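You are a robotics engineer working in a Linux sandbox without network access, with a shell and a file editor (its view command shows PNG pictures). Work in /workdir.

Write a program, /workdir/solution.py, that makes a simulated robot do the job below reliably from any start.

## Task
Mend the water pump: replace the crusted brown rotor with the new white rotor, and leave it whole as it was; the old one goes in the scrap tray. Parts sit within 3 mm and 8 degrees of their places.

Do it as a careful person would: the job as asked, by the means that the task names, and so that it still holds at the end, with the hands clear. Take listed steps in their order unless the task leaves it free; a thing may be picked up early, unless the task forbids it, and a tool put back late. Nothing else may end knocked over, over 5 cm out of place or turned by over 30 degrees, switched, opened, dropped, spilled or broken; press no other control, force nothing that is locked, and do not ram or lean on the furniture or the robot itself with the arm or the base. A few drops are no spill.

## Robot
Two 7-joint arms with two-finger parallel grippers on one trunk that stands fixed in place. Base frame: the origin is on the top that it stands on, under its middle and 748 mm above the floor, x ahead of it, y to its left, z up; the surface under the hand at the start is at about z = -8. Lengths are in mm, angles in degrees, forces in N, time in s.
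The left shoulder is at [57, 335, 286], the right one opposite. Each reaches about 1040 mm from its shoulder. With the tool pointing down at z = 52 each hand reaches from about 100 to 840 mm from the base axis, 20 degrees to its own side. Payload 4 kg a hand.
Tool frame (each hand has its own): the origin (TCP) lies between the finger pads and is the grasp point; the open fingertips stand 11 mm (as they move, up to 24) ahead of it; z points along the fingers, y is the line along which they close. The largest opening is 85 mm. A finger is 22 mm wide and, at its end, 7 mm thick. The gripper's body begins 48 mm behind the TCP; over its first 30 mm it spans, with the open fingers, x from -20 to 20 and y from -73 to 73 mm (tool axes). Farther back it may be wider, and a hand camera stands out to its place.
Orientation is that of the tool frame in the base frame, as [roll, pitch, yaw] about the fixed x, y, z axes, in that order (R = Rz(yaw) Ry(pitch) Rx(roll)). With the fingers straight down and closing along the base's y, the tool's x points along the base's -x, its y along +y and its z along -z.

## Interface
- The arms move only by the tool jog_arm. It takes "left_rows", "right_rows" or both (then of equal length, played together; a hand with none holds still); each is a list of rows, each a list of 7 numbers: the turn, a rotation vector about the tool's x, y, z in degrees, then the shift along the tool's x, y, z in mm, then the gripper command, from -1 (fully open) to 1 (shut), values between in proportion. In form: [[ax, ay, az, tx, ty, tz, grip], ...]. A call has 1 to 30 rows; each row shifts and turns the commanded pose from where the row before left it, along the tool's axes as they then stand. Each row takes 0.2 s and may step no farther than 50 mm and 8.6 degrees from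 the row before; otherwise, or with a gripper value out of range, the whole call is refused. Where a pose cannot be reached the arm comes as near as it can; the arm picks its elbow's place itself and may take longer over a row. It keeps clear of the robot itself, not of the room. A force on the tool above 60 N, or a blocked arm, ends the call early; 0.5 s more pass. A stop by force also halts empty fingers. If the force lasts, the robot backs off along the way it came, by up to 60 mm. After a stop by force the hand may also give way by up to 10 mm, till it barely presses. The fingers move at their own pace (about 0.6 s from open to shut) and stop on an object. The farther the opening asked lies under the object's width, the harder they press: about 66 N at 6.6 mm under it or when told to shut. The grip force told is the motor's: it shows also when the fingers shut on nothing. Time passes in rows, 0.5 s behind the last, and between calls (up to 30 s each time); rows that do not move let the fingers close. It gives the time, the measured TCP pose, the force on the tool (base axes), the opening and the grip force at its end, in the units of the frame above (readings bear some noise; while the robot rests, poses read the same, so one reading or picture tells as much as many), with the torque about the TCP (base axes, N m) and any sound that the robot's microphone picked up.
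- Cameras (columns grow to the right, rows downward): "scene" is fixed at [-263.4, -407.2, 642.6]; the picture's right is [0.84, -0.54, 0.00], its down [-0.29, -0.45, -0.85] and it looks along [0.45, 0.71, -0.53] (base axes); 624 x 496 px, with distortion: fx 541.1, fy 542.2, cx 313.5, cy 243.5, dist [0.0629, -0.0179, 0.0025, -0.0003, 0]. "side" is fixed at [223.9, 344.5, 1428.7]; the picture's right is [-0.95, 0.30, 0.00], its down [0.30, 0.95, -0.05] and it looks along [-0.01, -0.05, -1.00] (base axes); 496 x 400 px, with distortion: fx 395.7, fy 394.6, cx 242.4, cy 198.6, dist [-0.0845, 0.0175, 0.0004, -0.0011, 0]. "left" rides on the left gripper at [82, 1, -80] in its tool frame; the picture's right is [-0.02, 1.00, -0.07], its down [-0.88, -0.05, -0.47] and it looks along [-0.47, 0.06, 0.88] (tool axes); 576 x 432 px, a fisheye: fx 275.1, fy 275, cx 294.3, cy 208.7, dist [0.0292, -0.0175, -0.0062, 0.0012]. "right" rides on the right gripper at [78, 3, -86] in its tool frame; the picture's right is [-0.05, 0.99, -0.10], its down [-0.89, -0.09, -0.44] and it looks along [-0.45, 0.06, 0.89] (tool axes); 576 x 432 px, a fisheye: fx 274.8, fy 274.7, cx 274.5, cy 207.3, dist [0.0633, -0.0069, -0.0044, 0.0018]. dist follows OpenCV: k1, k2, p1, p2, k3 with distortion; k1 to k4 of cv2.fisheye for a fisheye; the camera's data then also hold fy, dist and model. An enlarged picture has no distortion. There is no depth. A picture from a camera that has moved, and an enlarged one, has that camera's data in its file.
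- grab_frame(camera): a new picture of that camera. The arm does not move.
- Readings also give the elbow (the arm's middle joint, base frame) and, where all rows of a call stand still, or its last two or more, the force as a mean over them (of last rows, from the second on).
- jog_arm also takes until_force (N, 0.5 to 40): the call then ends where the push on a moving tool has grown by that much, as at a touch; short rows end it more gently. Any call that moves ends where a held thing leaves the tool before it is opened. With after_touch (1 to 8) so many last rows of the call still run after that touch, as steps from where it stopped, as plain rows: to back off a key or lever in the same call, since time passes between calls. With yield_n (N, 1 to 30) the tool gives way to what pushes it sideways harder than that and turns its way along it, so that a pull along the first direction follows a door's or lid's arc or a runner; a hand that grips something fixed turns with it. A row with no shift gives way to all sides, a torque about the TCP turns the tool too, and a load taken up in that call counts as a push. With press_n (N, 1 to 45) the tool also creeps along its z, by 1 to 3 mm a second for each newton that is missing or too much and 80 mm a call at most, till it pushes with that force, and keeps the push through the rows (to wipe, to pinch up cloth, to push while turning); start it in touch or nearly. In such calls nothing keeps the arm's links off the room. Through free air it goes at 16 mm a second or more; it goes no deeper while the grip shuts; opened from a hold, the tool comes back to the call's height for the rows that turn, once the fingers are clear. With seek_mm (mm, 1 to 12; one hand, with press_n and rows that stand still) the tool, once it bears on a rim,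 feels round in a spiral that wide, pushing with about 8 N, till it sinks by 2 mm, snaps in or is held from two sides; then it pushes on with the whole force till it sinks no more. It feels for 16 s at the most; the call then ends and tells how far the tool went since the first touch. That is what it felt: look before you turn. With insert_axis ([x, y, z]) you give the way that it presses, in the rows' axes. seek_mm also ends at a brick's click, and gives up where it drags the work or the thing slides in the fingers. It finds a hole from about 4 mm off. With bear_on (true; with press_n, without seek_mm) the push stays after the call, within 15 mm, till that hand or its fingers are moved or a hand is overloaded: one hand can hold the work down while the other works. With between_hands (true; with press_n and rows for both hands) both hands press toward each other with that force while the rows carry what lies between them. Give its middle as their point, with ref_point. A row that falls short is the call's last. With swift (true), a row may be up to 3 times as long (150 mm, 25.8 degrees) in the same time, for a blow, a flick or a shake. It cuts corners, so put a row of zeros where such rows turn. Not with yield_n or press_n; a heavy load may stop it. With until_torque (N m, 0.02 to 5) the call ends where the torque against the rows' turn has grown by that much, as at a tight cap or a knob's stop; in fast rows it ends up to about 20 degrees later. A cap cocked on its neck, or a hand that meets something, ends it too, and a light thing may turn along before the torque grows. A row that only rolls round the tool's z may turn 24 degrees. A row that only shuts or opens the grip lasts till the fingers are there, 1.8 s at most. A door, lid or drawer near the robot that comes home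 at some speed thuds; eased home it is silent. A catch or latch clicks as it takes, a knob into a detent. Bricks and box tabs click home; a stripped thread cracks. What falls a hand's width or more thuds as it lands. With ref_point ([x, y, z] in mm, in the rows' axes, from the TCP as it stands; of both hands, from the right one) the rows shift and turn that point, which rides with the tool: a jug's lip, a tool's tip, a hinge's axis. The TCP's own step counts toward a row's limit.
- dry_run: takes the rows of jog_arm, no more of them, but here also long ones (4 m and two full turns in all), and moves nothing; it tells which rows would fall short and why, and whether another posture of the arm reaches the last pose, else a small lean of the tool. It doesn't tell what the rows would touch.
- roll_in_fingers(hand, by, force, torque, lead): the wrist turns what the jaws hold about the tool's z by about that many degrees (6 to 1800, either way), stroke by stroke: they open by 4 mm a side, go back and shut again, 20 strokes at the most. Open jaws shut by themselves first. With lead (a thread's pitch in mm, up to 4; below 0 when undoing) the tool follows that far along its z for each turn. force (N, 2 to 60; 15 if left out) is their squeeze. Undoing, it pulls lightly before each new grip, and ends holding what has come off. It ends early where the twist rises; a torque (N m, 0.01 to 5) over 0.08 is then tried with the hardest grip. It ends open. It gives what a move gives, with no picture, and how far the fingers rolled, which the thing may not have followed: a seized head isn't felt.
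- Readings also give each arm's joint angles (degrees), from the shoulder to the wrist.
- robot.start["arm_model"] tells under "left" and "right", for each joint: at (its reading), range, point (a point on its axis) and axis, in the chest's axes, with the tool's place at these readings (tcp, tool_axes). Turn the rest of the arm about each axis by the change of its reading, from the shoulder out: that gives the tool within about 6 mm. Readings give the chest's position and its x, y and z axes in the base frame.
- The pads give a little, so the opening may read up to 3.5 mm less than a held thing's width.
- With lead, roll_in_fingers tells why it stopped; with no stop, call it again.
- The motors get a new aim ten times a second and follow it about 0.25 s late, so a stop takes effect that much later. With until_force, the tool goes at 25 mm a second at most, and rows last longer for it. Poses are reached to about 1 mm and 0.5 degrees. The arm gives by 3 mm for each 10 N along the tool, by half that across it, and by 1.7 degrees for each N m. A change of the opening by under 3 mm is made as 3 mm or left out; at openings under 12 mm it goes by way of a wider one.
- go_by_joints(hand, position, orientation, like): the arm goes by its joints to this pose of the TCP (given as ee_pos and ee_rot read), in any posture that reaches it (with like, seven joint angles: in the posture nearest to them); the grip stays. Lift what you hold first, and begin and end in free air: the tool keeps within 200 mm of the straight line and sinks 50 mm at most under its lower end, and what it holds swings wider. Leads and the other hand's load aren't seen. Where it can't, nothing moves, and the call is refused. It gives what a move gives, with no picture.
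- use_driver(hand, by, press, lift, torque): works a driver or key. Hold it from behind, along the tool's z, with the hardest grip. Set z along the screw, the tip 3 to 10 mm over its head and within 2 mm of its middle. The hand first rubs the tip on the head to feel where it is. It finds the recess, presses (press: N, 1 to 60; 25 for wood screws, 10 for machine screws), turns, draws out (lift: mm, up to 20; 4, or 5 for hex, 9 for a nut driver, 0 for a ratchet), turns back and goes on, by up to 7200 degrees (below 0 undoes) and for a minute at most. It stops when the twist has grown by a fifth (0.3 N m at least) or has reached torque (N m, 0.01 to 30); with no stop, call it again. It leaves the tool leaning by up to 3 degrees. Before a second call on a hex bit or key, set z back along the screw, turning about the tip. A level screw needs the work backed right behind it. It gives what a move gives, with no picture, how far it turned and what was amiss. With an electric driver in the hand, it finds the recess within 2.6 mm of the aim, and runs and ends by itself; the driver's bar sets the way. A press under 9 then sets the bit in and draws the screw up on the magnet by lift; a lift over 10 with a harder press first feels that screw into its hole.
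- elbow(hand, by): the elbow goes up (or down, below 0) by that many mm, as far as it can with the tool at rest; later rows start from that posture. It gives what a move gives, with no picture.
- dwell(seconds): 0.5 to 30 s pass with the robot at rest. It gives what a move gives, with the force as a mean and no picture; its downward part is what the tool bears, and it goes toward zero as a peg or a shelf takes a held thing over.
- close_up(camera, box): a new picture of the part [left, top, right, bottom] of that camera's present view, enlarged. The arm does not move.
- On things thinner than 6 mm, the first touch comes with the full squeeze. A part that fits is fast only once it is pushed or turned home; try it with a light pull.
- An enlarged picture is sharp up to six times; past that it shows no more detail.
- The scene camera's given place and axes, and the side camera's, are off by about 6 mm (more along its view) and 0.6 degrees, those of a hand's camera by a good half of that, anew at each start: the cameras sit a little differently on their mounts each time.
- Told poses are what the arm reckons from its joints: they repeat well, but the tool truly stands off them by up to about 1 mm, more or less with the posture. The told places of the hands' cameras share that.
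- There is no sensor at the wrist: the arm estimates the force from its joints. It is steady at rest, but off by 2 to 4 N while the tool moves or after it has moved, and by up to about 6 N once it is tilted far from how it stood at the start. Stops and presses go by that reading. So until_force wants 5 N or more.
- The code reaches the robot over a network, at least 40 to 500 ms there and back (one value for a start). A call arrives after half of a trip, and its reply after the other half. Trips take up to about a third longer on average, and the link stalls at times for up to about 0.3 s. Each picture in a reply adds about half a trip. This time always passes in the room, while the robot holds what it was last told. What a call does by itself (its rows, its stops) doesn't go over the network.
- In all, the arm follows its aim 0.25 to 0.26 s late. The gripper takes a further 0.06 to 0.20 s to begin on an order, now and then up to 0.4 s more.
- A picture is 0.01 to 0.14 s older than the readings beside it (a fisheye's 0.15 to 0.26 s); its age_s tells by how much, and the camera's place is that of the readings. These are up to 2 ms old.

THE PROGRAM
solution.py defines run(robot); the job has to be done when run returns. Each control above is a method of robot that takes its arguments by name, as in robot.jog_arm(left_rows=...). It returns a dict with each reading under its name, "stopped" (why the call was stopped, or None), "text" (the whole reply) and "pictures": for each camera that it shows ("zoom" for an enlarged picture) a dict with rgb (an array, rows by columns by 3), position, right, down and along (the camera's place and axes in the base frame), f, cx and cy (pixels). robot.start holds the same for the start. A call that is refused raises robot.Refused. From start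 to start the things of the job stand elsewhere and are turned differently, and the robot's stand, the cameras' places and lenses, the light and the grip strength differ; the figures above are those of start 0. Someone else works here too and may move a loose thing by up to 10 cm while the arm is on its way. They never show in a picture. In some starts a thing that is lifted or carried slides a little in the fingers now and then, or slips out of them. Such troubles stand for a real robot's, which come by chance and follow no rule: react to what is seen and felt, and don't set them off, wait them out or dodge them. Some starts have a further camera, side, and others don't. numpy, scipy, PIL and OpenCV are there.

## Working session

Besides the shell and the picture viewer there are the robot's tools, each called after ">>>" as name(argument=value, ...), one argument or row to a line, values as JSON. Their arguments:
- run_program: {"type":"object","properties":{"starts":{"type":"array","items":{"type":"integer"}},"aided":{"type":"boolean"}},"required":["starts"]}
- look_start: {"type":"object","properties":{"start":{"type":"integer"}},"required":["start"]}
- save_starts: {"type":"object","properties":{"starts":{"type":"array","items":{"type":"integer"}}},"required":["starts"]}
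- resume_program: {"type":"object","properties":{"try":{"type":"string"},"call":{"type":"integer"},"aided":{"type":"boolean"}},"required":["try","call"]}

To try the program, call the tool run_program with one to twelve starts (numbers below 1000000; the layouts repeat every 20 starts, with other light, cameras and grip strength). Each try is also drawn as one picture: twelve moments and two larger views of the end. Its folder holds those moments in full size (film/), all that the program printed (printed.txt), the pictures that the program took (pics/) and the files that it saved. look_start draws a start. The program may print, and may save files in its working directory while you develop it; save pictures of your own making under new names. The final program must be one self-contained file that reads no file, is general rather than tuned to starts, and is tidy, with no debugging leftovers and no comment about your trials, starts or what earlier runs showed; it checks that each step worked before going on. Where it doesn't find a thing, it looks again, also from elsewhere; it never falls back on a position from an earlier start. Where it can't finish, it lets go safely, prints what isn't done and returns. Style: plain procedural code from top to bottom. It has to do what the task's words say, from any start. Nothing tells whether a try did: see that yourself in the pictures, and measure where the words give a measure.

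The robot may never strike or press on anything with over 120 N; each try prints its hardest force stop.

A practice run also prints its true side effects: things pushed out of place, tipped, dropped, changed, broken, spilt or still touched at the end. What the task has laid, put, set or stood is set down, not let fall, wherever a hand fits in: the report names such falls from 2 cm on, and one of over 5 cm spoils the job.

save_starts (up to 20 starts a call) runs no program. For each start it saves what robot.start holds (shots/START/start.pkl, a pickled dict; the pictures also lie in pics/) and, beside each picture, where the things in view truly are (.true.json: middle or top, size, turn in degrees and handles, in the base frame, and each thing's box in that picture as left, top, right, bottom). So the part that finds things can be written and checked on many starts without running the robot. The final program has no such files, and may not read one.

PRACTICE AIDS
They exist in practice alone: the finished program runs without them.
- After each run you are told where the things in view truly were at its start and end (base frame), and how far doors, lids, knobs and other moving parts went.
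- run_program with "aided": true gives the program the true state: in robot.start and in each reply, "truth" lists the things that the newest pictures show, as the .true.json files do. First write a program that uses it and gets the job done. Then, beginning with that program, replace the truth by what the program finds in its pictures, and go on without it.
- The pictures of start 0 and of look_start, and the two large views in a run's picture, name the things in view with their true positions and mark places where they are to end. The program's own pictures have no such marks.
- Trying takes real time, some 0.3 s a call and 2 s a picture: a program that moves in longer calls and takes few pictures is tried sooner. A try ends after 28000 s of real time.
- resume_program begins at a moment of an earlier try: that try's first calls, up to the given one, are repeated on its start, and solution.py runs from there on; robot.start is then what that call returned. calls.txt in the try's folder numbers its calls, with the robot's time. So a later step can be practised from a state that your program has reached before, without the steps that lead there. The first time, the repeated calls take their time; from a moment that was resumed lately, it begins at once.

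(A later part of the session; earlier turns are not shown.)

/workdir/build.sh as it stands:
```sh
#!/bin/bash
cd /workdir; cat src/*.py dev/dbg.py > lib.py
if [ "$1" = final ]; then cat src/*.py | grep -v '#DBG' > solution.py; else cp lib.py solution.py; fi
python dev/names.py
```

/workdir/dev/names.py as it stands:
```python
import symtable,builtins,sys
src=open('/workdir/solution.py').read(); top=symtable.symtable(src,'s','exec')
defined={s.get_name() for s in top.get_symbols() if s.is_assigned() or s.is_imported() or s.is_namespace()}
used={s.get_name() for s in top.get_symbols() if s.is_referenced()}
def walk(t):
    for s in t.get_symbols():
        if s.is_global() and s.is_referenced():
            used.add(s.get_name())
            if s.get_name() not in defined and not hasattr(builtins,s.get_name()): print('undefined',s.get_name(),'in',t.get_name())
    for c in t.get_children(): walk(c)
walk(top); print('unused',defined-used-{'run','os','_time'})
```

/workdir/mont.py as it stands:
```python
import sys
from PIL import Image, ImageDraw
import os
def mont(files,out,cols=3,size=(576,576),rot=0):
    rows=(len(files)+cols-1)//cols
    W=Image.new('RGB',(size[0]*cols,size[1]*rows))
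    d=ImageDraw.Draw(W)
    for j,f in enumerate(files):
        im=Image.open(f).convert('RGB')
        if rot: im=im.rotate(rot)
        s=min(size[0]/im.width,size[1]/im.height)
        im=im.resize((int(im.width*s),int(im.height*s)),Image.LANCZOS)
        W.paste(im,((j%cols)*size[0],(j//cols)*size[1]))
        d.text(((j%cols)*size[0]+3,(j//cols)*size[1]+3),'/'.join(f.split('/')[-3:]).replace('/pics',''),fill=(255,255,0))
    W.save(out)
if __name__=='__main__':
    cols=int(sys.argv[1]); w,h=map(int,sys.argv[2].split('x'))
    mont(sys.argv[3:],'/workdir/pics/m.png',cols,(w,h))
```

```bash
cd /workdir && ls shots/14/pics shots/34/pics; cd dev; python mont.py 3 624x496 ../shots/14/pics/*.png ../shots/34/pics/*side.png; ls pics | head; grep -v "\.dry\|close_up\|grab_frame\|scores\|spots\|no way\|fit" ../runs/018_start74/log.txt | cut -c1-250 | tail -22
```

```text
shots/14/pics:
000_left.json
000_left.png
000_left.true.json
000_right.json
000_right.png
000_right.true.json
000_scene.json
000_scene.png
000_scene.true.json
000_side.json
000_side.png
000_side.true.json

shots/34/pics:
000_left.json
000_left.png
000_left.true.json
000_right.json
000_right.png
000_right.true.json
000_scene.json
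000_scene.png
000_scene.true.json
000_side.json
000_side.png
000_side.true.json
325 STEP scrap old rotor
326   . jog l t766 7 <245.8 73.5 152.7 y-60 t179.6> F [3.3 0.1 -1.0] g43.2 q3=-25 q7=-4 e47 stopped in row 2 (left hand): the arm was blocked (upper arm on something outside); the commanded pose is now the measured one
326 MISHAP stopped in row 2 (left hand): the arm was blocked (upper arm on something outside); the commanded pose is now the measured one
326 STEP scrap old rotor
327   . jog l t768 7 <243.4 74.2 153.1 y-61 t179.1> F [1.3 0.7 -0.7] g43.2 q3=-25 q7=-4 e47 stopped in row 2 (left hand): the arm was blocked (upper arm on something outside); the commanded pose is now the measured one
327 MISHAP stopped in row 2 (left hand): the arm was blocked (upper arm on something outside); the commanded pose is now the measured one
327 STEP scrap old rotor
328   . jog l t769 7 <241.2 74.2 154.0 y-61 t178.7> F [1.3 -1.7 -0.1] g43.2 q3=-25 q7=-4 e47 stopped in row 2 (left hand): the arm was blocked (upper arm on something outside); the commanded pose is now the measured one
328 MISHAP stopped in row 2 (left hand): the arm was blocked (upper arm on something outside); the commanded pose is now the measured one
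328 STEP scrap old rotor
329   . jog l t770 7 <239.0 74.2 155.7 y-61 t178.3> F [1.5 -0.5 -0.2] g43.2 q3=-26 q7=-3 e48 stopped in row 2 (left hand): the arm was blocked (upper arm on something outside); the commanded pose is now the measured one
329 MISHAP stopped in row 2 (left hand): the arm was blocked (upper arm on something outside); the commanded pose is now the measured one
329 STEP scrap old rotor
330   . jog l t772 7 <237.4 73.8 156.8 y-61 t177.9> F [2.4 0.3 0.1] g43.2 q3=-26 q7=-3 e48 stopped in row 2 (left hand): the arm was blocked (upper arm on something outside); the commanded pose is now the measured one
330 MISHAP stopped in row 2 (left hand): the arm was blocked (upper arm on something outside); the commanded pose is now the measured one
330 STEP scrap old rotor
331   . jog l t773 7 <235.6 73.3 158.4 y-62 t177.6> F [2.1 -0.3 -0.1] g43.2 q3=-26 q7=-3 e48 stopped in row 2 (left hand): the arm was blocked (upper arm on something outside); the commanded pose is now the measured one
331 MISHAP stopped in row 2 (left hand): the arm was blocked (upper arm on something outside); the commanded pose is now the measured one
331 STEP scrap old rotor
332   . jog l t774 7 <233.2 73.4 160.3 y-62 t177.0> F [3.0 -0.3 -1.4] g43.2 q3=-26 q7=-2 e49 stopped in row 2 (left hand): the arm was blocked (upper arm on something outside); the commanded pose is now the measured one
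332 MISHAP stopped in row 2 (left hand): the arm was blocked (upper arm on something outside); the commanded pose is now the measured one
333   . jog l t775 7 <230.4 73.3 161.4 y-62 t176.5> F [0.7 1.8 -0.9] g43.2 q3=-26 q7=-2 e49 stopped in row 2 (left hand): the arm was blocked (upper arm on something outside); the commanded pose is now the measured one
python3.13: can't open file '/workdir/dev/mont.py': [Errno 2] No such file or directory
ls: cannot access 'pics': No such file or directory
```

```bash
cd /workdir && ls . dev; cat mont.py; python mont.py 2 624x496 shots/14/pics/*.png
```

```text
.:
build.sh
dev
lib.py
mont.py
pics
runs
shots
solution.py
src
src_015
start0

dev:
base.py
dbg.py
ed.py
names.py
show.py
t1.py
t10.py
t2.py
t3.py
t4.py
t5.py
t6.py
t7.py
t8.py
t9.py
viz.py
import sys
from PIL import Image, ImageDraw
import os
def mont(files,out,cols=3,size=(576,576),rot=0):
    rows=(len(files)+cols-1)//cols
    W=Image.new('RGB',(size[0]*cols,size[1]*rows))
    d=ImageDraw.Draw(W)
    for j,f in enumerate(files):
        im=Image.open(f).convert('RGB')
        if rot: im=im.rotate(rot)
        s=min(size[0]/im.width,size[1]/im.height)
        im=im.resize((int(im.width*s),int(im.height*s)),Image.LANCZOS)
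        W.paste(im,((j%cols)*size[0],(j//cols)*size[1]))
        d.text(((j%cols)*size[0]+3,(j//cols)*size[1]+3),'/'.join(f.split('/')[-3:]).replace('/pics',''),fill=(255,255,0))
    W.save(out)
if __name__=='__main__':
    cols=int(sys.argv[1]); w,h=map(int,sys.argv[2].split('x'))
    mont(sys.argv[3:],'/workdir/pics/m.png',cols,(w,h))
```

View /workdir/pics/m.png

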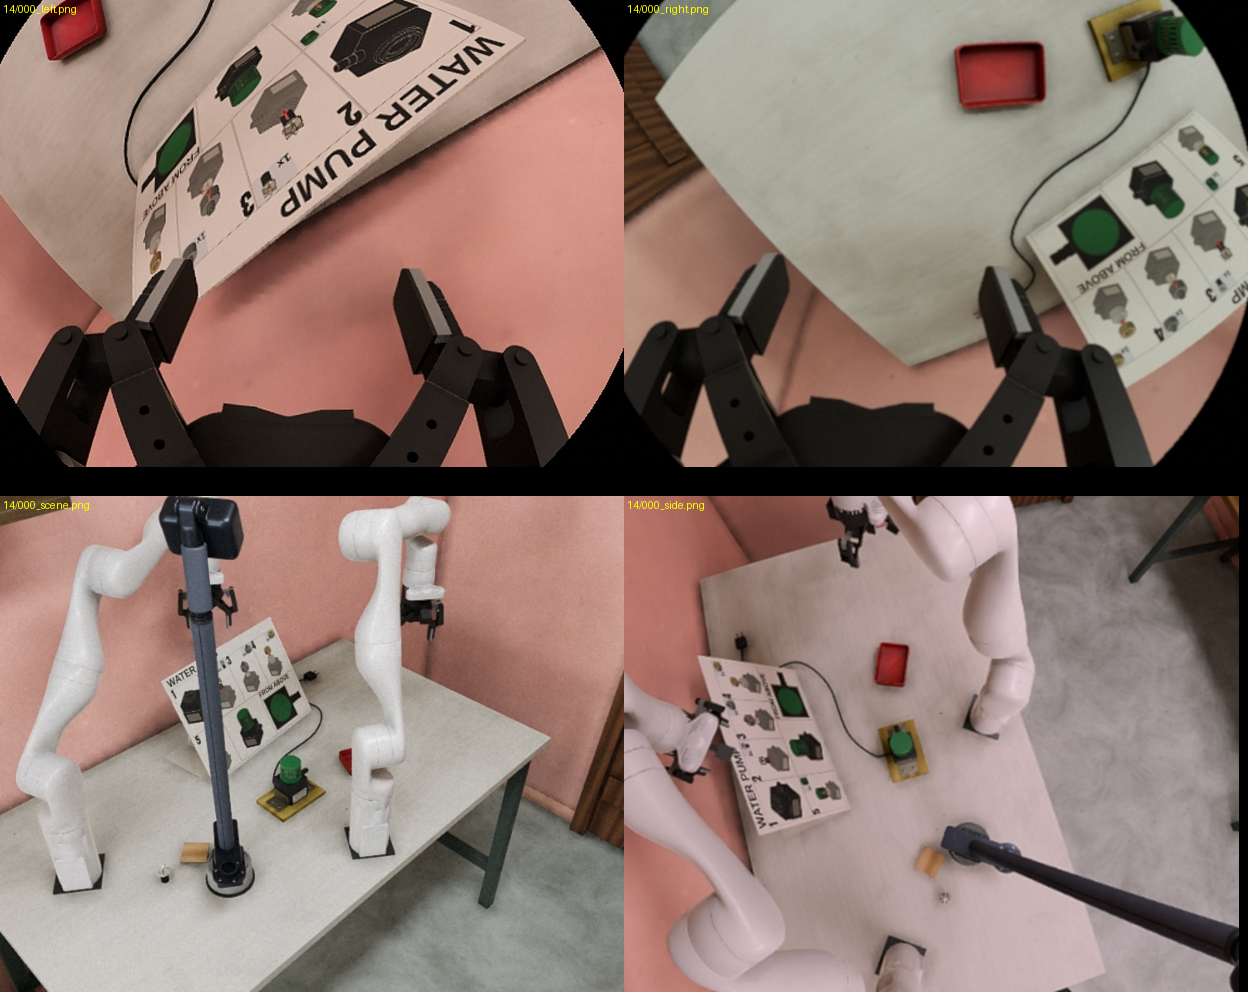

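```bash
cd /workdir && grep -v "\.dry\|scores\|spots\|no way" runs/018_start108/log.txt | cut -c1-200 | awk '$1>=105 && $1<=330' | grep -v "identify.* 0\.[0-4]" | cut -c1-150
```

```text
105   . jog r t181 4 <135.0 -63.9 118.3 y100 t178.6> F [0.4 0.2 -0.3] g42.9 q3=-2 q7=25 e9 
106 fit21 sight old rotor 0.86 <135.4 -63.2 1.9 y-80 t0.0> d [0.7 -0.4 0.0] TRUE [136.0 -63.0 25.0] -80.00 0
106 fit22 tipped old rotor 0.88 <135.3 -62.8 2.8 y-80 t0.1> d [0.5 -0.0 0.9] TRUE [136.0 -63.0 25.0] -80.00 0
108   . jog r t187 12 <133.8 -63.0 308.1 y74 t179.9> F [-0.3 0.1 0.5] g42.9 q3=-6 q7=0 e3 
109 tray [134.8 -62.9 57.3 52.0 43.0]
109 STEP close_pump
111   . jog r t192 17 <148.0 250.9 104.0 y16 t174.4> F [-1.1 0.2 0.4] g42.9 q3=3 q7=-59 e3 
112 fit23 sight new rotor 0.80 <147.8 251.1 -1.9 y31 t0.0> d [1.5 -0.0 0.0] TRUE [148.0 251.0 22.0] 31.00 0
112 fit24 tipped new rotor 0.81 <148.2 251.5 -1.9 y31 t0.8> d [1.8 0.4 -0.0] TRUE [148.0 251.0 22.0] 31.00 0
113   . jog r t195 2 <150.2 252.2 105.3 y15 t174.0> F [-1.7 -1.6 0.5] g42.9 q3=3 q7=-59 e2 
114   . jog r t196 2 <149.7 251.7 103.7 y15 t173.8> F [0.6 -1.1 -0.1] g42.9 q3=3 q7=-59 e2 
115   . jog r t199 11 <148.7 251.5 48.1 y15 t173.8> F [0.5 -0.5 0.7] g42.9 q3=3 q7=-59 e2 
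116   . jog r t200 1 <148.9 251.3 49.0 y15 t173.9> F [0.7 -0.5 1.0] g42.9 q3=3 q7=-59 e1 
117 fit25 sight new rotor 0.35 <147.8 250.7 -1.9 y31 t0.0> d [-0.1 -0.4 0.0] TRUE [148.0 251.0 22.0] 31.00 0
117 fit26 tipped new rotor 0.38 <146.1 250.7 -2.6 y31 t1.0> d [-1.7 -0.4 -0.7] TRUE [148.0 251.0 22.0] 31.00 0
117 MISHAP the new rotor isn't where it was
117 STEP close_pump
118   . jog r t204 7 <149.3 251.7 104.0 y15 t173.9> F [-0.3 -0.2 -0.6] g42.9 q3=3 q7=-60 e2 
121   . jog r t211 26 <147.3 251.0 307.0 y112 t179.7> F [-0.3 -0.8 -0.4] g42.9 q3=-12 q7=26 e29 
128   . jog r t225 10 <53.5 154.1 307.9 y91 t179.9> F [0.4 -0.7 0.6] g42.9 q3=-10 q7=-3 e24 
133   . jog r t237 21 <60.9 -39.8 220.0 y87 t179.8> F [0.5 0.2 1.5] g42.9 q3=-21 q7=-5 e17 
134   . jog l t238 1 <19.6 556.1 221.4 y180 t179.6> F [-0.3 1.2 0.2] g85.3 q3=42 q7=-88 e41 
135   . go_ l t242 0 <20.0 556.0 221.4 y-180 t179.6> F [-0.2 0.0 0.8] g85.3 q3=-12 q7=-79 e2 
137   . jog l t248 23 <177.2 427.3 307.8 y40 t179.8> F [0.6 0.1 -0.2] g85.3 q3=-19 q7=19 e94 
143   . jog l t275 15 <-36.9 423.8 307.5 y135 t179.8> F [0.1 0.6 1.7] g85.3 q3=13 q7=-14 e85 
149   . jog l t302 10 <20.5 555.8 220.4 y114 t179.9> F [1.6 0.5 0.7] g85.3 q3=3 q7=-14 e7 
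151   . jog r t305 11 <234.0 12.7 307.0 y63 t179.9> F [-0.8 0.7 -0.2] g42.9 q3=-4 q7=-0 e10 
155 fit52 identify new rotor 0.80 <147.3 251.9 -1.6 y31 t0.0> d [6.5 -5.8 0.5] TRUE [148.0 251.0 22.0] 31.00 0
157   . jog r t318 16 <149.7 252.2 103.9 y16 t174.1> F [0.6 -0.2 0.4] g42.9 q3=2 q7=-59 e2 
158 fit53 sight new rotor 0.79 <148.2 251.1 -1.6 y31 t0.0> d [0.9 -0.8 0.0] TRUE [148.0 251.0 22.0] 31.00 0
158 fit54 tipped new rotor 0.77 <148.2 251.4 -1.7 y31 t0.5> d [0.9 -0.4 -0.1] TRUE [148.0 251.0 22.0] 31.00 0
159   . jog r t321 2 <150.0 252.2 105.2 y15 t173.8> F [0.5 -0.2 0.9] g42.9 q3=2 q7=-60 e2 
160   . jog r t324 12 <150.6 251.7 49.6 y15 t173.8> F [0.2 -0.9 1.2] g42.9 q3=1 q7=-59 e2 
161   . jog r t325 1 <150.6 251.6 49.6 y15 t173.8> F [0.1 -0.7 1.1] g42.9 q3=1 q7=-59 e3 
162 fit55 sight new rotor 0.39 <148.3 250.8 -1.6 y31 t0.0> d [0.1 -0.3 0.0] TRUE [148.0 251.0 22.0] 31.00 0
162 fit56 tipped new rotor 0.38 <148.2 250.8 -1.7 y31 t0.1> d [0.0 -0.3 -0.0] TRUE [148.0 251.0 22.0] 31.00 0
162 MISHAP the new rotor isn't where it was
162 STEP close_pump
163   . jog r t329 7 <150.6 252.3 104.9 y15 t173.8> F [-0.9 -0.9 -1.5] g42.9 q3=2 q7=-60 e2 
168   . jog r t335 18 <207.6 252.8 307.9 y81 t179.9> F [-1.5 -0.6 -0.3] g42.9 q3=-9 q7=3 e22 
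174   . jog l t348 5 <9.2 616.3 219.6 y114 t179.8> F [0.5 0.6 1.3] g85.3 q3=4 q7=-13 e4 
176   . jog r t350 8 <108.5 114.6 307.7 y84 t179.8> F [-0.2 0.1 -0.1] g42.9 q3=-13 q7=-4 e28 
181   . jog r t362 13 <109.8 -44.1 219.5 y76 t179.7> F [0.0 0.4 0.9] g42.9 q3=-15 q7=-6 e14 
183   . jog l t365 12 <177.3 533.8 307.4 y60 t179.8> F [-0.7 -0.2 0.9] g85.3 q3=-16 q7=5 e19 
189   . jog l t393 14 <-42.4 406.1 307.7 y143 t179.9> F [-1.3 0.9 1.8] g85.3 q3=15 q7=-18 e107 
195   . jog r t419 11 <288.1 -67.4 307.7 y49 t179.9> F [-1.0 -0.1 0.0] g42.9 q3=5 q7=1 e2 
200   . jog l t429 13 <1.5 665.3 219.4 y118 t179.9> F [-0.3 0.4 1.2] g85.3 q3=1 q7=-18 e5 
202   . jog r t434 18 <148.5 253.5 104.2 y16 t173.8> F [0.3 -0.5 0.1] g42.9 q3=2 q7=-59 e1 
203 fit82 sight new rotor 0.79 <147.8 251.1 -1.7 y31 t0.0> d [0.8 -1.5 0.0] TRUE [148.0 251.0 22.0] 31.00 0
203 fit83 tipped new rotor 0.79 <147.9 251.4 -1.6 y31 t0.5> d [0.9 -1.2 0.2] TRUE [148.0 251.0 22.0] 31.00 0
204   . jog r t436 2 <150.1 252.0 105.7 y16 t173.9> F [-0.1 -0.5 0.1] g42.9 q3=2 q7=-59 e1 
205   . jog r t438 2 <149.7 251.6 104.1 y16 t174.1> F [0.2 -0.5 -0.4] g42.9 q3=2 q7=-59 e1 
206   . jog r t441 12 <150.1 251.8 48.3 y16 t174.1> F [0.9 0.7 1.2] g42.9 q3=2 q7=-58 e1 
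207   . jog r t442 1 <150.1 251.9 49.0 y16 t174.1> F [0.9 0.6 1.4] g42.9 q3=2 q7=-58 e1 
208 fit84 sight new rotor 0.36 <148.0 251.0 -1.7 y31 t0.0> d [0.2 -0.1 0.0] TRUE [148.0 251.0 22.0] 31.00 0
208 fit85 tipped new rotor 0.36 <146.9 251.0 -2.4 y31 t0.5> d [-0.8 -0.1 -0.7] TRUE [148.0 251.0 22.0] 31.00 0
208 MISHAP the new rotor isn't where it was
208 STEP close_pump
209   . jog r t445 7 <149.8 252.2 104.2 y16 t174.1> F [-0.4 -0.9 -0.6] g42.9 q3=2 q7=-59 e1 
211   . jog r t452 22 <146.8 253.6 307.6 y112 t179.6> F [-0.3 -1.2 -0.8] g42.9 q3=-13 q7=26 e29 
217   . jog r t465 7 <53.8 154.7 307.1 y91 t179.7> F [-0.5 0.9 -1.2] g42.9 q3=-11 q7=-4 e27 
223   . jog r t481 21 <59.2 -38.9 220.0 y86 t179.6> F [-0.3 -1.7 0.0] g42.9 q3=-21 q7=-7 e19 
225   . jog l t485 16 <181.2 425.9 308.0 y38 t179.8> F [-0.7 0.1 0.7] g85.3 q3=-20 q7=20 e97 
231   . jog l t514 16 <-35.4 426.3 307.3 y134 t179.9> F [1.6 0.6 1.3] g85.3 q3=12 q7=-13 e77 
237   . jog l t541 10 <19.7 556.6 219.7 y112 t179.9> F [0.7 0.6 0.5] g85.3 q3=2 q7=-12 e7 
239   . jog r t544 11 <231.7 12.9 308.4 y63 t179.6> F [-0.1 -0.5 0.0] g42.9 q3=-3 q7=-1 e10 
245   . jog r t558 11 <11.2 -145.4 307.7 y74 t179.8> F [0.8 -0.9 0.1] g42.9 q3=-21 q7=-18 e60 
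248   . jog l t563 14 <283.3 657.3 308.2 y56 t179.8> F [0.8 0.3 0.7] g85.3 q3=-25 q7=-6 e40 
254   . jog r t590 13 <347.9 -225.1 309.1 y20 t179.9> F [-0.6 0.2 0.3] g42.9 q3=26 q7=0 e5 
258 fit124 identify new rotor 0.80 <146.9 255.7 -1.3 y31 t0.0> d [2.5 2.3 0.8] TRUE [148.0 251.0 22.0] 31.00 0
264   . jog r t607 17 <149.0 256.5 103.9 y16 t174.1> F [-0.4 -0.7 -0.8] g42.9 q3=8 q7=-56 e15 
265 fit125 sight new rotor 0.78 <148.2 251.2 -1.3 y31 t0.0> d [1.3 -4.4 0.0] TRUE [148.0 251.0 22.0] 31.00 0
265 fit126 tipped new rotor 0.77 <148.0 251.5 -1.6 y31 t0.5> d [1.2 -4.1 -0.3] TRUE [148.0 251.0 22.0] 31.00 0
267   . jog r t610 4 <150.1 252.4 104.8 y16 t174.1> F [0.6 0.9 -0.3] g42.9 q3=8 q7=-56 e16 
268 fit127 sight new rotor 0.81 <148.1 251.0 -1.3 y31 t0.0> d [-0.2 -0.2 0.0] TRUE [148.0 251.0 22.0] 31.00 0
268 fit128 tipped new rotor 0.80 <147.8 251.2 -1.7 y31 t0.4> d [-0.4 -0.0 -0.4] TRUE [148.0 251.0 22.0] 31.00 0
269   . jog r t615 12 <150.9 252.6 49.1 y16 t174.1> F [0.1 -0.3 0.1] g42.9 q3=7 q7=-55 e15 
270   . jog r t616 1 <150.9 252.6 49.1 y16 t174.1> F [0.2 -0.2 -0.1] g42.9 q3=7 q7=-55 e15 
271 fit129 sight new rotor 0.37 <148.7 251.0 -1.3 y32 t0.0> d [0.6 0.0 0.0] TRUE [148.0 251.0 22.0] 31.00 0
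271 fit130 tipped new rotor 0.35 <146.6 250.3 -2.4 y30 t1.0> d [-1.4 -0.7 -1.1] TRUE [148.0 251.0 22.0] 31.00 0
271 MISHAP the new rotor isn't where it was
271 STEP close_pump
272   . jog r t620 7 <150.9 252.4 103.6 y16 t174.2> F [0.2 -0.4 -1.4] g42.9 q3=8 q7=-56 e15 
274   . jog r t626 22 <146.4 254.3 307.4 y112 t179.9> F [-0.7 0.2 -0.5] g42.9 q3=-6 q7=28 e17 
280   . jog r t639 7 <55.8 153.0 306.7 y90 t180.0> F [0.9 -0.4 -0.5] g42.9 q3=-4 q7=-1 e14 
286   . jog r t655 21 <59.8 -40.7 218.6 y89 t179.8> F [0.1 -0.3 -0.4] g42.9 q3=-17 q7=-3 e14 
288   . jog l t658 11 <179.2 428.5 307.7 y39 t179.7> F [-0.6 1.5 1.2] g85.3 q3=-20 q7=21 e102 
294   . jog l t686 15 <-35.4 427.0 308.3 y134 t179.7> F [0.6 1.3 -0.4] g85.3 q3=11 q7=-12 e74 
300   . jog l t713 10 <19.5 557.7 220.1 y112 t179.9> F [-0.6 1.0 1.0] g85.3 q3=1 q7=-12 e6 
302   . jog r t716 11 <234.5 9.9 306.6 y63 t179.9> F [0.0 -0.7 1.0] g42.9 q3=4 q7=1 e2 
308   . jog l t731 14 <302.3 642.1 307.9 y52 t179.8> F [-0.7 0.9 0.2] g85.3 q3=-29 q7=-7 e46 
314   . jog r t757 11 <12.8 -147.6 306.0 y75 t179.7> F [0.7 -1.0 0.8] g42.9 q3=-16 q7=-20 e46 
315   . jog r t758 2 <11.8 -145.2 307.5 y75 t179.7> F [0.6 -0.6 -0.4] g42.9 q3=-16 q7=-20 e43 
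318   . jog r t763 13 <346.0 -229.1 309.0 y19 t179.8> F [-1.1 -0.6 0.9] g42.9 q3=31 q7=-0 e7 
324   . jog l t775 13 <-28.0 737.5 308.3 y102 t179.9> F [0.2 0.9 0.9] g85.3 q3=-4 q7=-1 e13 
330   . jog l t801 16 <404.6 836.9 307.5 y56 t179.8> F [-1.0 1.4 1.0] g85.3 q3=-18 q7=-5 e35 
```

View /workdir/runs/018_start108/film.png

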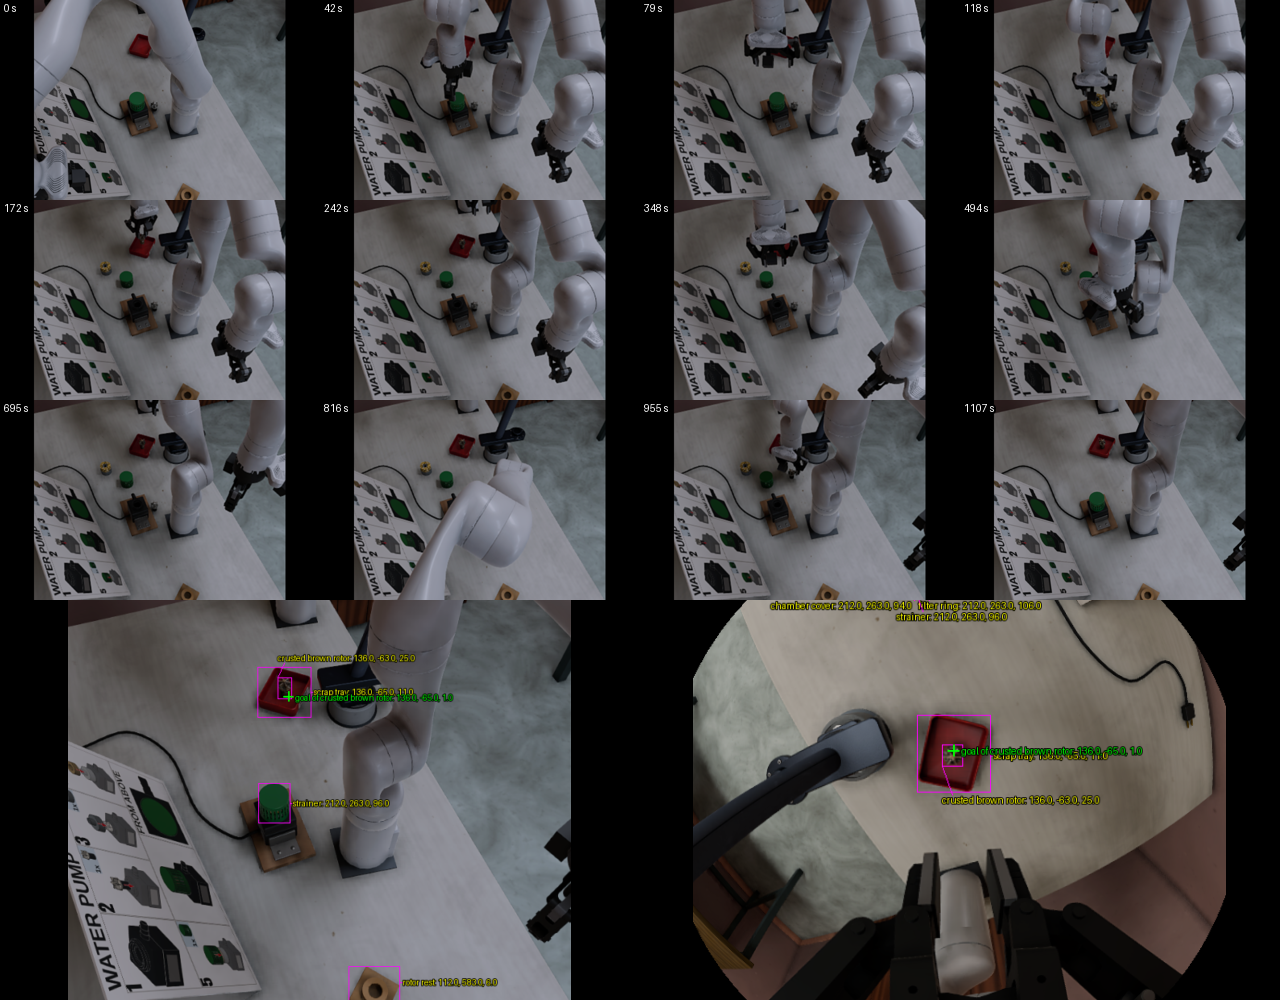

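View /workdir/runs/018_start113/film.png

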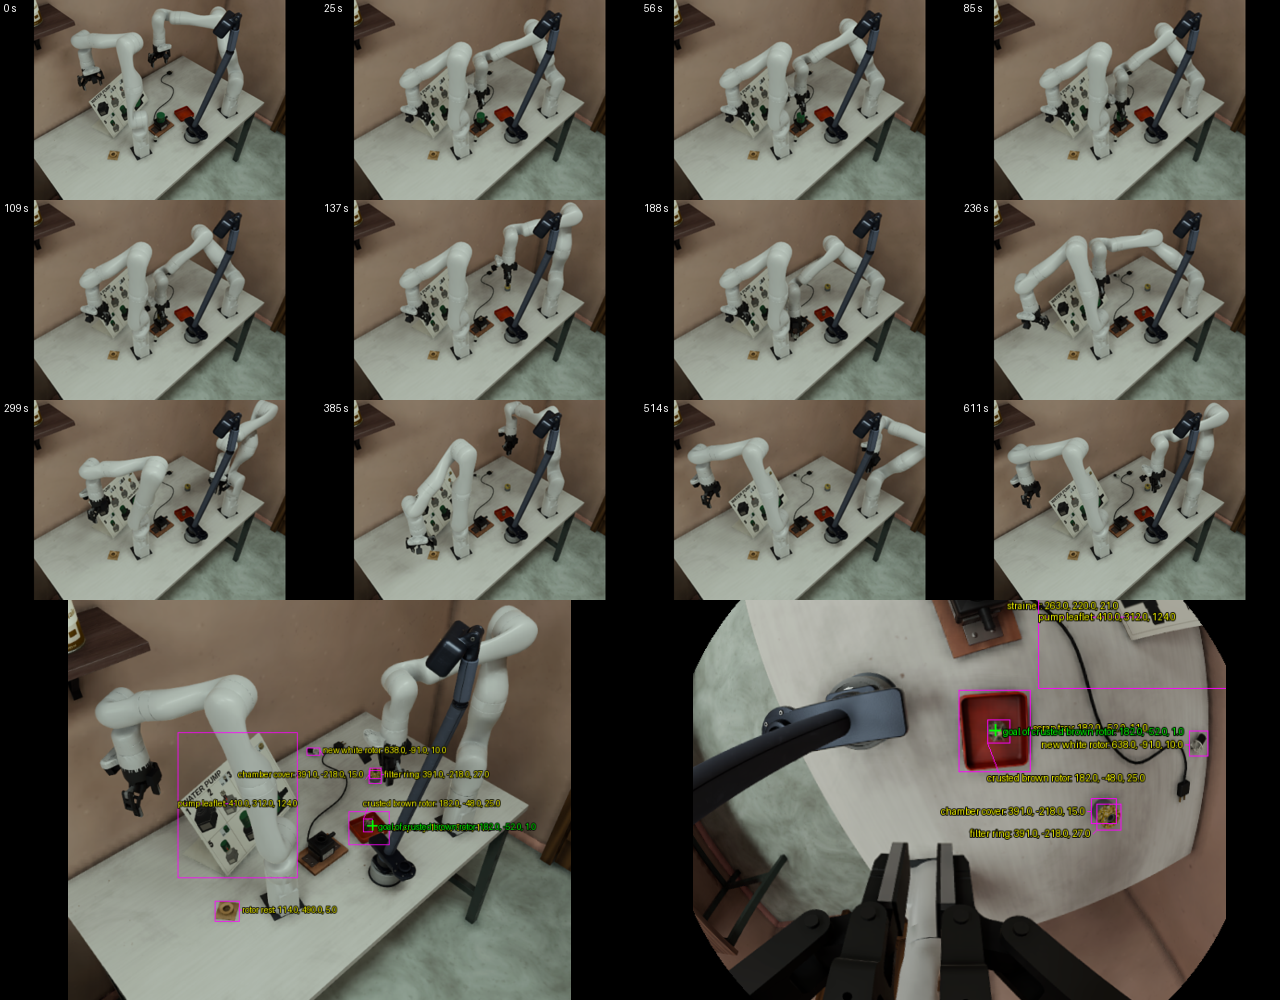

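```bash
cd /workdir && awk '$1>=108 && $1<=128' runs/018_start113/log.txt | grep -v "scores" | cut -c1-220; awk '$1>=135 && $1<=165' runs/018_start111/log.txt | grep -v "scores\|spots" | cut -c1-160;  awk '$1>=168 && $1<=176' runs/018_start69/log.txt | grep -v "scores\|spots" | cut -c1-220
```

```text
108 fit22 sight old rotor 0.86 <182.4 -47.8 1.0 y-120 t0.0> d [-0.6 1.2 0.0] TRUE [182.0 -48.0 25.0] -120.00 0
108 fit23 tipped old rotor 0.87 <182.5 -47.5 1.2 y-120 t0.3> d [-0.5 1.5 0.3] TRUE [182.0 -48.0 25.0] -120.00 0
110   . jog r t171 9 <181.9 -48.9 307.3 y66 t179.8> F [0.4 -1.1 -0.1] g43.7 q3=-13 q7=-0 e7 
111 tray [183.0 -49.0 90.0 53.0 47.0]
111 STEP close_pump
113   . jog r t177 21 <88.8 221.2 103.6 y-23 t168.2> F [-0.4 -1.5 -0.9] g43.7 q3=-5 q7=-97 e20 
114 fit24 sight new rotor 0.85 <85.4 222.3 -2.9 y18 t0.0> d [0.7 -0.7 0.0] TRUE [85.0 223.0 21.0] 78.00 0
114 fit25 tipped new rotor 0.88 <85.9 222.1 -3.0 y18 t0.8> d [1.3 -0.9 -0.1] TRUE [85.0 223.0 21.0] 78.00 0
115   . jog r t181 12 <89.7 220.8 48.2 y-23 t168.2> F [0.2 -2.0 -0.7] g43.7 q3=-5 q7=-95 e22 
116   . jog r t182 1 <89.7 220.9 48.5 y-23 t168.2> F [0.2 -2.0 -0.7] g43.7 q3=-5 q7=-95 e22 
117 fit26 sight new rotor 0.88 <84.9 222.4 -2.9 y18 t0.0> d [-0.5 0.1 0.0] TRUE [85.0 223.0 21.0] 78.00 0
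117 fit27 tipped new rotor 0.89 <85.4 222.1 -2.8 y18 t0.7> d [0.0 -0.3 0.1] TRUE [85.0 223.0 21.0] 78.00 0
118   . jog r t184 2 <88.4 221.0 48.4 y-23 t168.2> F [-1.2 -2.1 -1.1] g43.7 q3=-5 q7=-95 e22 
119   . jog r t186 1 <88.7 220.8 48.0 y-23 t167.7> F [0.1 -1.4 -0.4] g27.7 q3=-6 q7=-95 e23 
120   . jog r t188 7 <88.7 221.3 64.0 y-23 t167.7> F [-0.1 -1.5 -1.3] g27.7 q3=-5 q7=-95 e23 
121   . jog r t189 5 <88.9 220.8 97.6 y-23 t167.7> F [0.9 -3.0 -1.2] g27.7 q3=-5 q7=-96 e20 
123   . jog r t196 19 <461.8 -2.7 83.0 y40 t167.6> F [-0.6 -1.5 -0.2] g13.7 q3=-12 q7=-6 e42 stopped in row 19 (right hand): the held thing left the tool; the commanded pose is now the measured one
123 MISHAP the new rotor left the fingers
123 STEP close_pump
124   . jog r t198 7 <461.9 -2.7 137.9 y40 t167.8> F [0.3 -1.3 -1.2] g13.7 q3=-13 q7=-6 e41 
126   . jog r t201 9 <461.0 -3.1 308.0 y39 t179.9> F [0.5 -0.9 -0.9] g13.7 q3=-14 q7=-5 e35 
127 spots [447.1 -118.0 3.3] [408.6 -94.8 6.5] [439.4 95.9 7.8] [352.7 -25.5 9.7] [318.0 336.7 11.4] [377.8 -62.1 12.5]
128 fit28 identify new rotor 0.24 <462.9 -91.2 3.2 y-132 t73.5> d [15.8 26.8 6.3] TRUE [638.0 -91.0 10.0] 139.00 81
136   . jog r t251 16 <270.4 -160.2 110.9 y39 t179.8> F [-0.2 -0.5 0.4] g85.1 q3=-7 q7=-3 e18 
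137 fit29 sight old rotor 0.87 <270.2 -159.2 2.1 y-60 t0.0> d [2.2 0.8 4.7] TRUE [268.0 -161.0 22.0] -60.00 0
137 calibrated right [-0.1 0.9 5.6 0.1 -0.1 -0.3 -0.7 -0.5] [0.0 -0.1 0.0 -0.1 0.3 -0.2 0.1 -0.0 0.2 0.0 -0.1 -0.0]
139   . jog r t257 8 <268.7 -161.4 110.5 y-0 t179.9> F [-0.7 0.0 0.1] g85.1 q3=2 q7=-37 e2 
140   . jog r t258 1 <268.6 -161.4 110.4 y-0 t179.9> F [-0.7 0.2 0.2] g43.6 q3=2 q7=-37 e2 
141 fit30 sight old rotor 0.90 <267.3 -160.6 -2.5 y-60 t0.0> d [0.0 -0.1 0.0] TRUE [268.0 -161.0 22.0] -60.00 0
141 fit31 tipped old rotor 0.90 <267.3 -160.7 -2.9 y-60 t0.3> d [0.0 -0.3 -0.3] TRUE [268.0 -161.0 22.0] -60.00 0
142   . jog r t261 2 <267.6 -160.2 110.4 y-0 t179.9> F [-0.4 -0.1 0.6] g43.6 q3=2 q7=-38 e2 
143   . jog r t264 12 <267.5 -160.5 55.6 y-0 t179.9> F [-0.5 -0.6 1.4] g43.6 q3=1 q7=-37 e3 
144   . jog r t266 1 <267.6 -160.4 55.8 y-0 t179.9> F [-0.6 -0.4 1.4] g43.6 q3=2 q7=-37 e2 
145 fit32 sight old rotor 0.18 <271.4 -157.9 -2.5 y-81 t0.0> d [4.1 2.7 0.0] TRUE [299.0 -163.0 22.0] -59.00 0
145 fit33 tipped old rotor 0.20 <274.5 -159.1 -3.2 y-63 t6.9> d [7.2 1.4 -0.7] TRUE [299.0 -163.0 22.0] -59.00 0
145 MISHAP the old rotor isn't where it was
145 STEP scrap old rotor
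146   . jog r t269 7 <267.3 -160.4 111.6 y-0 t180.0> F [-0.9 -0.6 -0.4] g43.6 q3=2 q7=-38 e3 
148   . jog r t275 19 <172.9 -528.4 220.5 y-98 t179.7> F [-0.5 -0.6 0.1] g43.6 q3=55 q7=-52 e74 
150   . jog l t280 18 <268.2 -160.5 308.3 y-67 t179.8> F [-0.1 -0.4 0.6] g43.6 q3=-18 q7=-6 e42 
152 fit34 identify old rotor 0.26 <130.2 -314.7 7.8 y170 t83.5> d [-7.9 6.2 10.3] TRUE [299.0 -163.0 22.0] -59.00 0
153 fit35 identify old rotor 0.87 <298.6 -163.6 -2.2 y1 t0.0> d [-3.4 -2.7 0.4] TRUE [299.0 -163.0 22.0] -59.00 0
155   . jog l t290 11 <229.9 36.0 220.4 y-54 t179.8> F [0.0 -0.2 -0.1] g43.6 q3=-16 q7=-10 e25 
156   . jog r t291 1 <173.0 -528.3 220.5 y-98 t179.7> F [-0.6 -0.3 0.2] g43.6 q3=55 q7=-52 e74 
157   . go_ r t296 0 <174.7 -529.6 220.1 y-98 t179.9> F [0.5 -0.9 -0.6] g43.6 q3=-28 q7=-34 e11 
159   . jog r t300 12 <281.5 -566.8 307.1 y-47 t180.0> F [0.6 -0.8 0.0] g43.6 q3=-31 q7=-3 e21 
160 tray [282.1 -564.7 71.6 51.9 44.6]
162   . jog l t304 10 <20.4 103.6 222.0 y-90 t179.8> F [0.5 0.0 -0.7] g43.6 q3=-35 q7=-4 e18 
164   . jog r t310 22 <298.4 -162.8 111.6 y61 t179.8> F [-0.4 0.2 1.6] g43.6 q3=-118 q7=72 e155 
165 fit36 sight old rotor 0.89 <298.5 -162.4 -2.2 y1 t0.0> d [-0.1 1.2 0.0] TRUE [299.0 -163.0 22.0] -59.00 0
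165 fit37 tipped old rotor 0.89 <298.7 -162.3 -2.2 y1 t0.3> d [0.0 1.3 0.0] TRUE [299.0 -163.0 22.0] -59.00 0
168 fit30 sight new rotor 0.91 <262.2 62.3 -6.7 y1 t0.0> d [0.0 -0.2 0.0]
169   . jog l t251 1 <262.2 62.0 51.7 y-59 t179.8> F [-2.3 1.5 0.5] g24.9 q3=0 q7=7 e6 
170   . jog l t253 7 <261.9 61.9 67.9 y-59 t179.8> F [-1.6 0.3 -0.5] g24.9 q3=-0 q7=6 e7 
171   . jog l t255 5 <262.4 61.8 100.7 y-59 t179.8> F [-0.8 1.0 -0.1] g24.9 q3=-0 q7=6 e7 
173   . jog l t256 10 <258.4 55.4 150.4 y-60 t179.8> F [-1.7 -0.2 2.4] g12.7 q3=-1 q7=5 e8 stopped in row 3 (left hand): the held thing left the tool; the commanded pose is now the measured one
173 MISHAP the new rotor left the fingers
173 STEP close_pump
174   . jog l t258 7 <258.1 55.8 205.5 y-60 t179.9> F [-2.7 -0.2 2.5] g12.7 q3=-1 q7=5 e7 
176   . jog l t260 6 <258.1 56.0 303.3 y-54 t180.0> F [-0.4 1.1 0.8] g12.7 q3=-2 q7=0 e6 
```

```bash
cd /workdir && sed -n '160,168p' runs/018_start111/calls.txt | cut -c1-150; cat > solution.py <<'E'
def run(robot):
    r = robot.start
    for h in ("left", "right"):
        print(h, r[h+"_ee_pos"], r[h+"_joint angles"], r[h+"_elbow"], r["time"])
    for h in ("left", "right"):
      for k in range(2):
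        try:
            r = robot.elbow(hand=h, by=150)
            print(h, r[h+"_ee_pos"], r[h+"_joint angles"], r[h+"_elbow"], r["time"], r["stopped"], r["text"][:200].replace("\n", " "))
        except robot.Refused as e:
            print("refused", e)
E
```

```text
160 300.4 s grab_frame
161 301.2 s dry_run
162 304.1 s jog_arm
163 304.6 s dry_run
164 310.1 s jog_arm
165 310.5 s close_up
166 314.9 s jog_arm
167 316.1 s jog_arm
168 316.6 s close_up
```

>>> resume_program(
  try="018_start111",
  call=164,
)

```text
start 111: the program ran to its end; ended at 317 s after 4 calls; force stops 0; side effects: none; picture: runs/019_start111/film.png
truly, at the start (base frame, mm): new white rotor middle [235.0, -76.0, 22.0], turned 156.0 degrees; filter ring middle [250.0, -278.0, 106.0], turned -81.0 degrees; chamber cover middle [250.0, -278.0, 94.0], turned -81.0 degrees; strainer middle [250.0, -278.0, 96.0], turned -81.0 degrees; pump scrap top [279.0, -564.0, 2.0], turned -108.0 degrees; pump leaflet middle [465.0, -182.0, 140.0], turned -65.0 degrees; scrap tray middle [279.0, -564.0, 12.0], turned -108.0 degrees
truly, at the end (base frame, mm): new white rotor middle [235.0, -76.0, 22.0], turned 156.0 degrees; filter ring middle [153.0, -9.0, 28.0], turned -50.0 degrees; chamber cover middle [154.0, -10.0, 16.0], turned -49.0 degrees; strainer middle [200.0, -147.0, 22.0], turned -91.0 degrees; crusted brown rotor middle [299.0, -163.0, 22.0], turned -59.0 degrees; pump scrap top [279.0, -564.0, 2.0], turned -108.0 degrees; pump leaflet middle [465.0, -182.0, 140.0], turned -65.0 degrees; rotor rest middle [226.0, 55.0, 6.0], turned -137.0 degrees; scrap tray middle [279.0, -564.0, 12.0], turned -108.0 degrees
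left [20.4, 103.5, 222.0] [60.8, -4.4, -35.3, 127.1, -3.3, 56.5, -4.3] [48.1, 364.9, 705.0] 310.1
right [298.7, -162.8, 111.6] [-102.1, -28.4, -117.6, 129.5, -37.9, 43.1, 71.7] [89.2, -126.0, 652.9] 310.1
left [20.4, 103.5, 222.0] [60.8, -4.4, -35.3, 127.1, -3.3, 56.5, -4.3] [48.1, 364.9, 705.0] 311.2 None time: 311.2 left_ee_pos: [20.4, 103.5, 222.0] left_ee_rot: [179.8, -0.1, -90.0] left_ft_force: [0.4, 0.1, -0.6] left_torque: [0.01, 0.09, 0.09] left_finger_gap: 43.6 left_finger_force: 0.1 left_joint 
left [20.4, 103.5, 222.0] [60.8, -4.4, -35.3, 127.1, -3.3, 56.5, -4.3] [48.1, 364.9, 705.0] 312.5 None time: 312.5 left_ee_pos: [20.4, 103.5, 222.0] left_ee_rot: [179.8, -0.1, -90.0] left_ft_force: [0.5, 0.3, -0.7] left_torque: [-0.02, 0.11, 0.1] left_finger_gap: 43.6 left_finger_force: 0.1 left_joint 
right [298.9, -163.0, 111.9] [-122.7, -19.7, -146.7, 130.0, -18.7, 34.7, 50.6] [123.8, -199.0, 680.9] 314.6 None time: 314.6 left_ee_pos: [20.4, 103.5, 222.1] left_ee_rot: [179.8, -0.1, -90.0] left_ft_force: [0.5, 0.3, -0.7] left_torque: [-0.02, 0.11, 0.1] left_finger_gap: 43.6 left_finger_force: 0.0 left_joint 
right [298.9, -163.0, 111.9] [-136.6, -17.7, -164.0, 130.5, -8.5, 32.7, 39.6] [142.2, -228.0, 686.0] 316.3 None time: 316.3 left_ee_pos: [20.4, 103.5, 222.1] left_ee_rot: [179.8, -0.1, -90.0] left_ft_force: [0.7, 0.1, -0.7] left_torque: [0.01, 0.14, 0.1] left_finger_gap: 43.6 left_finger_force: 0.0 left_joint a
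```

>>> resume_program(
  try="018_start74",
  call=33,
)

```text
start 74: the program ran to its end; ended at 66 s after 4 calls; force stops 0; side effects: none; picture: runs/020_start74/film.png
truly, at the start (base frame, mm): new white rotor middle [16.0, 144.0, 18.0], turned 104.0 degrees; filter ring middle [241.0, -169.0, 102.0], turned -54.0 degrees; chamber cover middle [241.0, -169.0, 90.0], turned -54.0 degrees; strainer middle [241.0, -169.0, 92.0], turned -54.0 degrees; pump scrap top [353.0, -383.0, -2.0], turned -77.0 degrees; pump leaflet middle [531.0, -63.0, 127.0], turned -46.0 degrees; scrap tray middle [353.0, -383.0, 8.0], turned -77.0 degrees
truly, at the end (base frame, mm): 
left [240.9, -169.8, 303.8] [76.1, 31.4, 11.3, 64.7, -5.7, 84.5, 4.1] [118.1, 116.9, 643.8] 60.4
right [444.2, -637.1, 323.0] [-25.0, 25.8, 22.9, 71.6, -9.8, 84.5, -133.2] [224.7, -413.1, 664.1] 60.4
left [240.9, -169.8, 303.6] [76.1, 31.4, 11.3, 64.7, -5.7, 84.5, 4.1] [118.1, 116.9, 643.8] 61.6 None time: 61.6 left_ee_pos: [240.9, -169.8, 303.6] left_ee_rot: [-179.8, 0.1, -70.0] left_ft_force: [0.6, -0.2, 0.0] left_torque: [0.26, 0.23, 0.2] left_finger_gap: 85.2 left_finger_force: 0.1 left_joint 
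left [240.9, -169.9, 303.6] [76.1, 31.4, 11.3, 64.7, -5.7, 84.5, 4.1] [118.1, 116.9, 643.8] 62.9 None time: 62.9 left_ee_pos: [240.9, -169.9, 303.6] left_ee_rot: [-179.8, 0.1, -70.0] left_ft_force: [0.5, -0.2, 0.0] left_torque: [0.26, 0.23, 0.2] left_finger_gap: 85.2 left_finger_force: 0.0 left_joint 
right [444.2, -637.1, 323.0] [-25.0, 25.8, 22.9, 71.6, -9.8, 84.5, -133.2] [225.0, -413.0, 664.1] 64.1 None time: 64.1 left_ee_pos: [240.9, -169.9, 303.6] left_ee_rot: [-179.8, 0.1, -70.0] left_ft_force: [0.6, -0.3, 0.1] left_torque: [0.27, 0.24, 0.2] left_finger_gap: 85.2 left_finger_force: 0.1 left_joint 
right [444.1, -637.1, 323.0] [-25.0, 25.8, 22.9, 71.6, -9.8, 84.5, -133.2] [225.0, -413.0, 664.1] 65.3 None time: 65.3 left_ee_pos: [240.9, -169.8, 303.6] left_ee_rot: [-179.8, 0.1, -70.0] left_ft_force: [0.6, -0.2, 0.0] left_torque: [0.25, 0.23, 0.2] left_finger_gap: 85.2 left_finger_force: 0.1 left_joint
```

>>> resume_program(
  try="018_start74",
  call=122,
)

```text
start 74: the program ran to its end; ended at 251 s after 4 calls; force stops 1, the hardest at 70 N; side effects: pressed on back shelf with the arm or base; picture: runs/021_start74/film.png
truly, at the start (base frame, mm): new white rotor middle [16.0, 144.0, 18.0], turned 104.0 degrees; filter ring middle [241.0, -169.0, 102.0], turned -54.0 degrees; chamber cover middle [241.0, -169.0, 90.0], turned -54.0 degrees; strainer middle [241.0, -169.0, 92.0], turned -54.0 degrees; pump scrap top [353.0, -383.0, -2.0], turned -77.0 degrees; pump leaflet middle [531.0, -63.0, 127.0], turned -46.0 degrees; scrap tray middle [353.0, -383.0, 8.0], turned -77.0 degrees
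truly, at the end (base frame, mm): 
left [241.3, -168.8, 304.0] [55.5, 33.8, -28.2, 64.2, 15.6, 85.3, -10.8] [196.2, 142.2, 636.9] 245.9
right [320.5, -548.7, 219.1] [-34.4, 10.4, 6.9, 112.5, -1.5, 57.4, 2.0] [119.7, -378.1, 700.1] 245.9
left [241.2, -169.1, 304.2] [61.1, 32.3, -16.9, 64.3, 9.2, 84.4, -6.4] [173.0, 137.0, 643.0] 247.6 None time: 247.6 left_ee_pos: [241.2, -169.1, 304.2] left_ee_rot: [-179.8, -0.2, -70.0] left_ft_force: [2.3, -0.9, -0.8] left_torque: [0.25, 0.38, 0.21] left_finger_gap: 85.2 left_finger_force: 0.1 left_jo
left [241.3, -169.1, 304.2] [61.1, 32.3, -16.9, 64.3, 9.2, 84.4, -6.4] [173.1, 137.1, 642.0] 248.8 None time: 248.8 left_ee_pos: [241.3, -169.1, 304.2] left_ee_rot: [-179.8, -0.2, -70.0] left_ft_force: [2.3, -0.8, -0.9] left_torque: [0.24, 0.38, 0.21] left_finger_gap: 85.2 left_finger_force: 0.0 left_jo
right [320.4, -548.7, 219.1] [-34.4, 10.4, 6.9, 112.5, -1.5, 57.4, 2.0] [119.7, -378.1, 700.1] 250.0 None time: 250.0 left_ee_pos: [241.3, -169.1, 304.2] left_ee_rot: [-179.8, -0.2, -70.0] left_ft_force: [2.3, -0.8, -0.9] left_torque: [0.23, 0.39, 0.22] left_finger_gap: 85.2 left_finger_force: 0.1 left_jo
right [320.4, -548.7, 219.1] [-34.4, 10.4, 6.9, 112.5, -1.5, 57.4, 2.0] [119.7, -378.1, 700.1] 251.2 None time: 251.2 left_ee_pos: [241.3, -169.1, 304.2] left_ee_rot: [-179.8, -0.2, -70.0] left_ft_force: [2.3, -0.8, -0.9] left_torque: [0.23, 0.4, 0.21] left_finger_gap: 85.2 left_finger_force: 0.1 left_joi
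```

```bash
cd /workdir && ./build.sh; ls runs/018_start74/map*; awk '$1>=116 && $1<=119' runs/018_start74/log.txt | cut -c1-200; python mont.py 1 840x400 runs/018_start74/map117.png runs/018_start113/map127.png
```

```text
unused set()
runs/018_start74/map045.png
runs/018_start74/map048.png
runs/018_start74/map053.png
runs/018_start74/map056.png
runs/018_start74/map062.png
runs/018_start74/map067.png
runs/018_start74/map072.png
runs/018_start74/map077.png
runs/018_start74/map081.png
runs/018_start74/map086.png
runs/018_start74/map091.png
runs/018_start74/map096.png
runs/018_start74/map101.png
runs/018_start74/map109.png
runs/018_start74/map117.png
runs/018_start74/map123.png
runs/018_start74/map129.png
runs/018_start74/map135.png
runs/018_start74/map143.png
runs/018_start74/map150.png
runs/018_start74/map156.png
runs/018_start74/map162.png
runs/018_start74/map168.png
runs/018_start74/map176.png
runs/018_start74/map183.png
runs/018_start74/map189.png
runs/018_start74/map195.png
runs/018_start74/map201.png
runs/018_start74/map208.png
runs/018_start74/map214.png
runs/018_start74/map220.png
runs/018_start74/map226.png
runs/018_start74/map232.png
runs/018_start74/map240.png
runs/018_start74/map247.png
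runs/018_start74/map252.png
116   . jog l t231 21 <-53.0 -247.1 304.1 y-101 t179.8> F [1.0 -2.3 0.4] g85.2 q3=-36 q7=-12 e75 
117 spots
117 no way left <122.0 140.0 304.1 y-110 t180.0>
117 no way left <122.0 140.0 304.1 y-140 t180.0>
117 no way left <122.0 140.0 304.1 y-80 t180.0>
117 no way left <122.0 140.0 304.1 y-50 t180.0>
117 no way left <122.0 140.0 304.1 y-20 t180.0>
119   . jog l t239 30 <332.1 362.5 300.2 y15 t175.6> F [0.6 0.5 -0.9] g85.2 q3=9 q7=-14 e12 stopped in row 26 (left hand): the force on the tool passed its limit at 70 N (the readings are from after t
119 MISHAP stopped in row 26 (left hand): the force on the tool passed its limit at 70 N (the readings are from after the stop); the commanded pose is now the measured one
119 STEP open_pump
```

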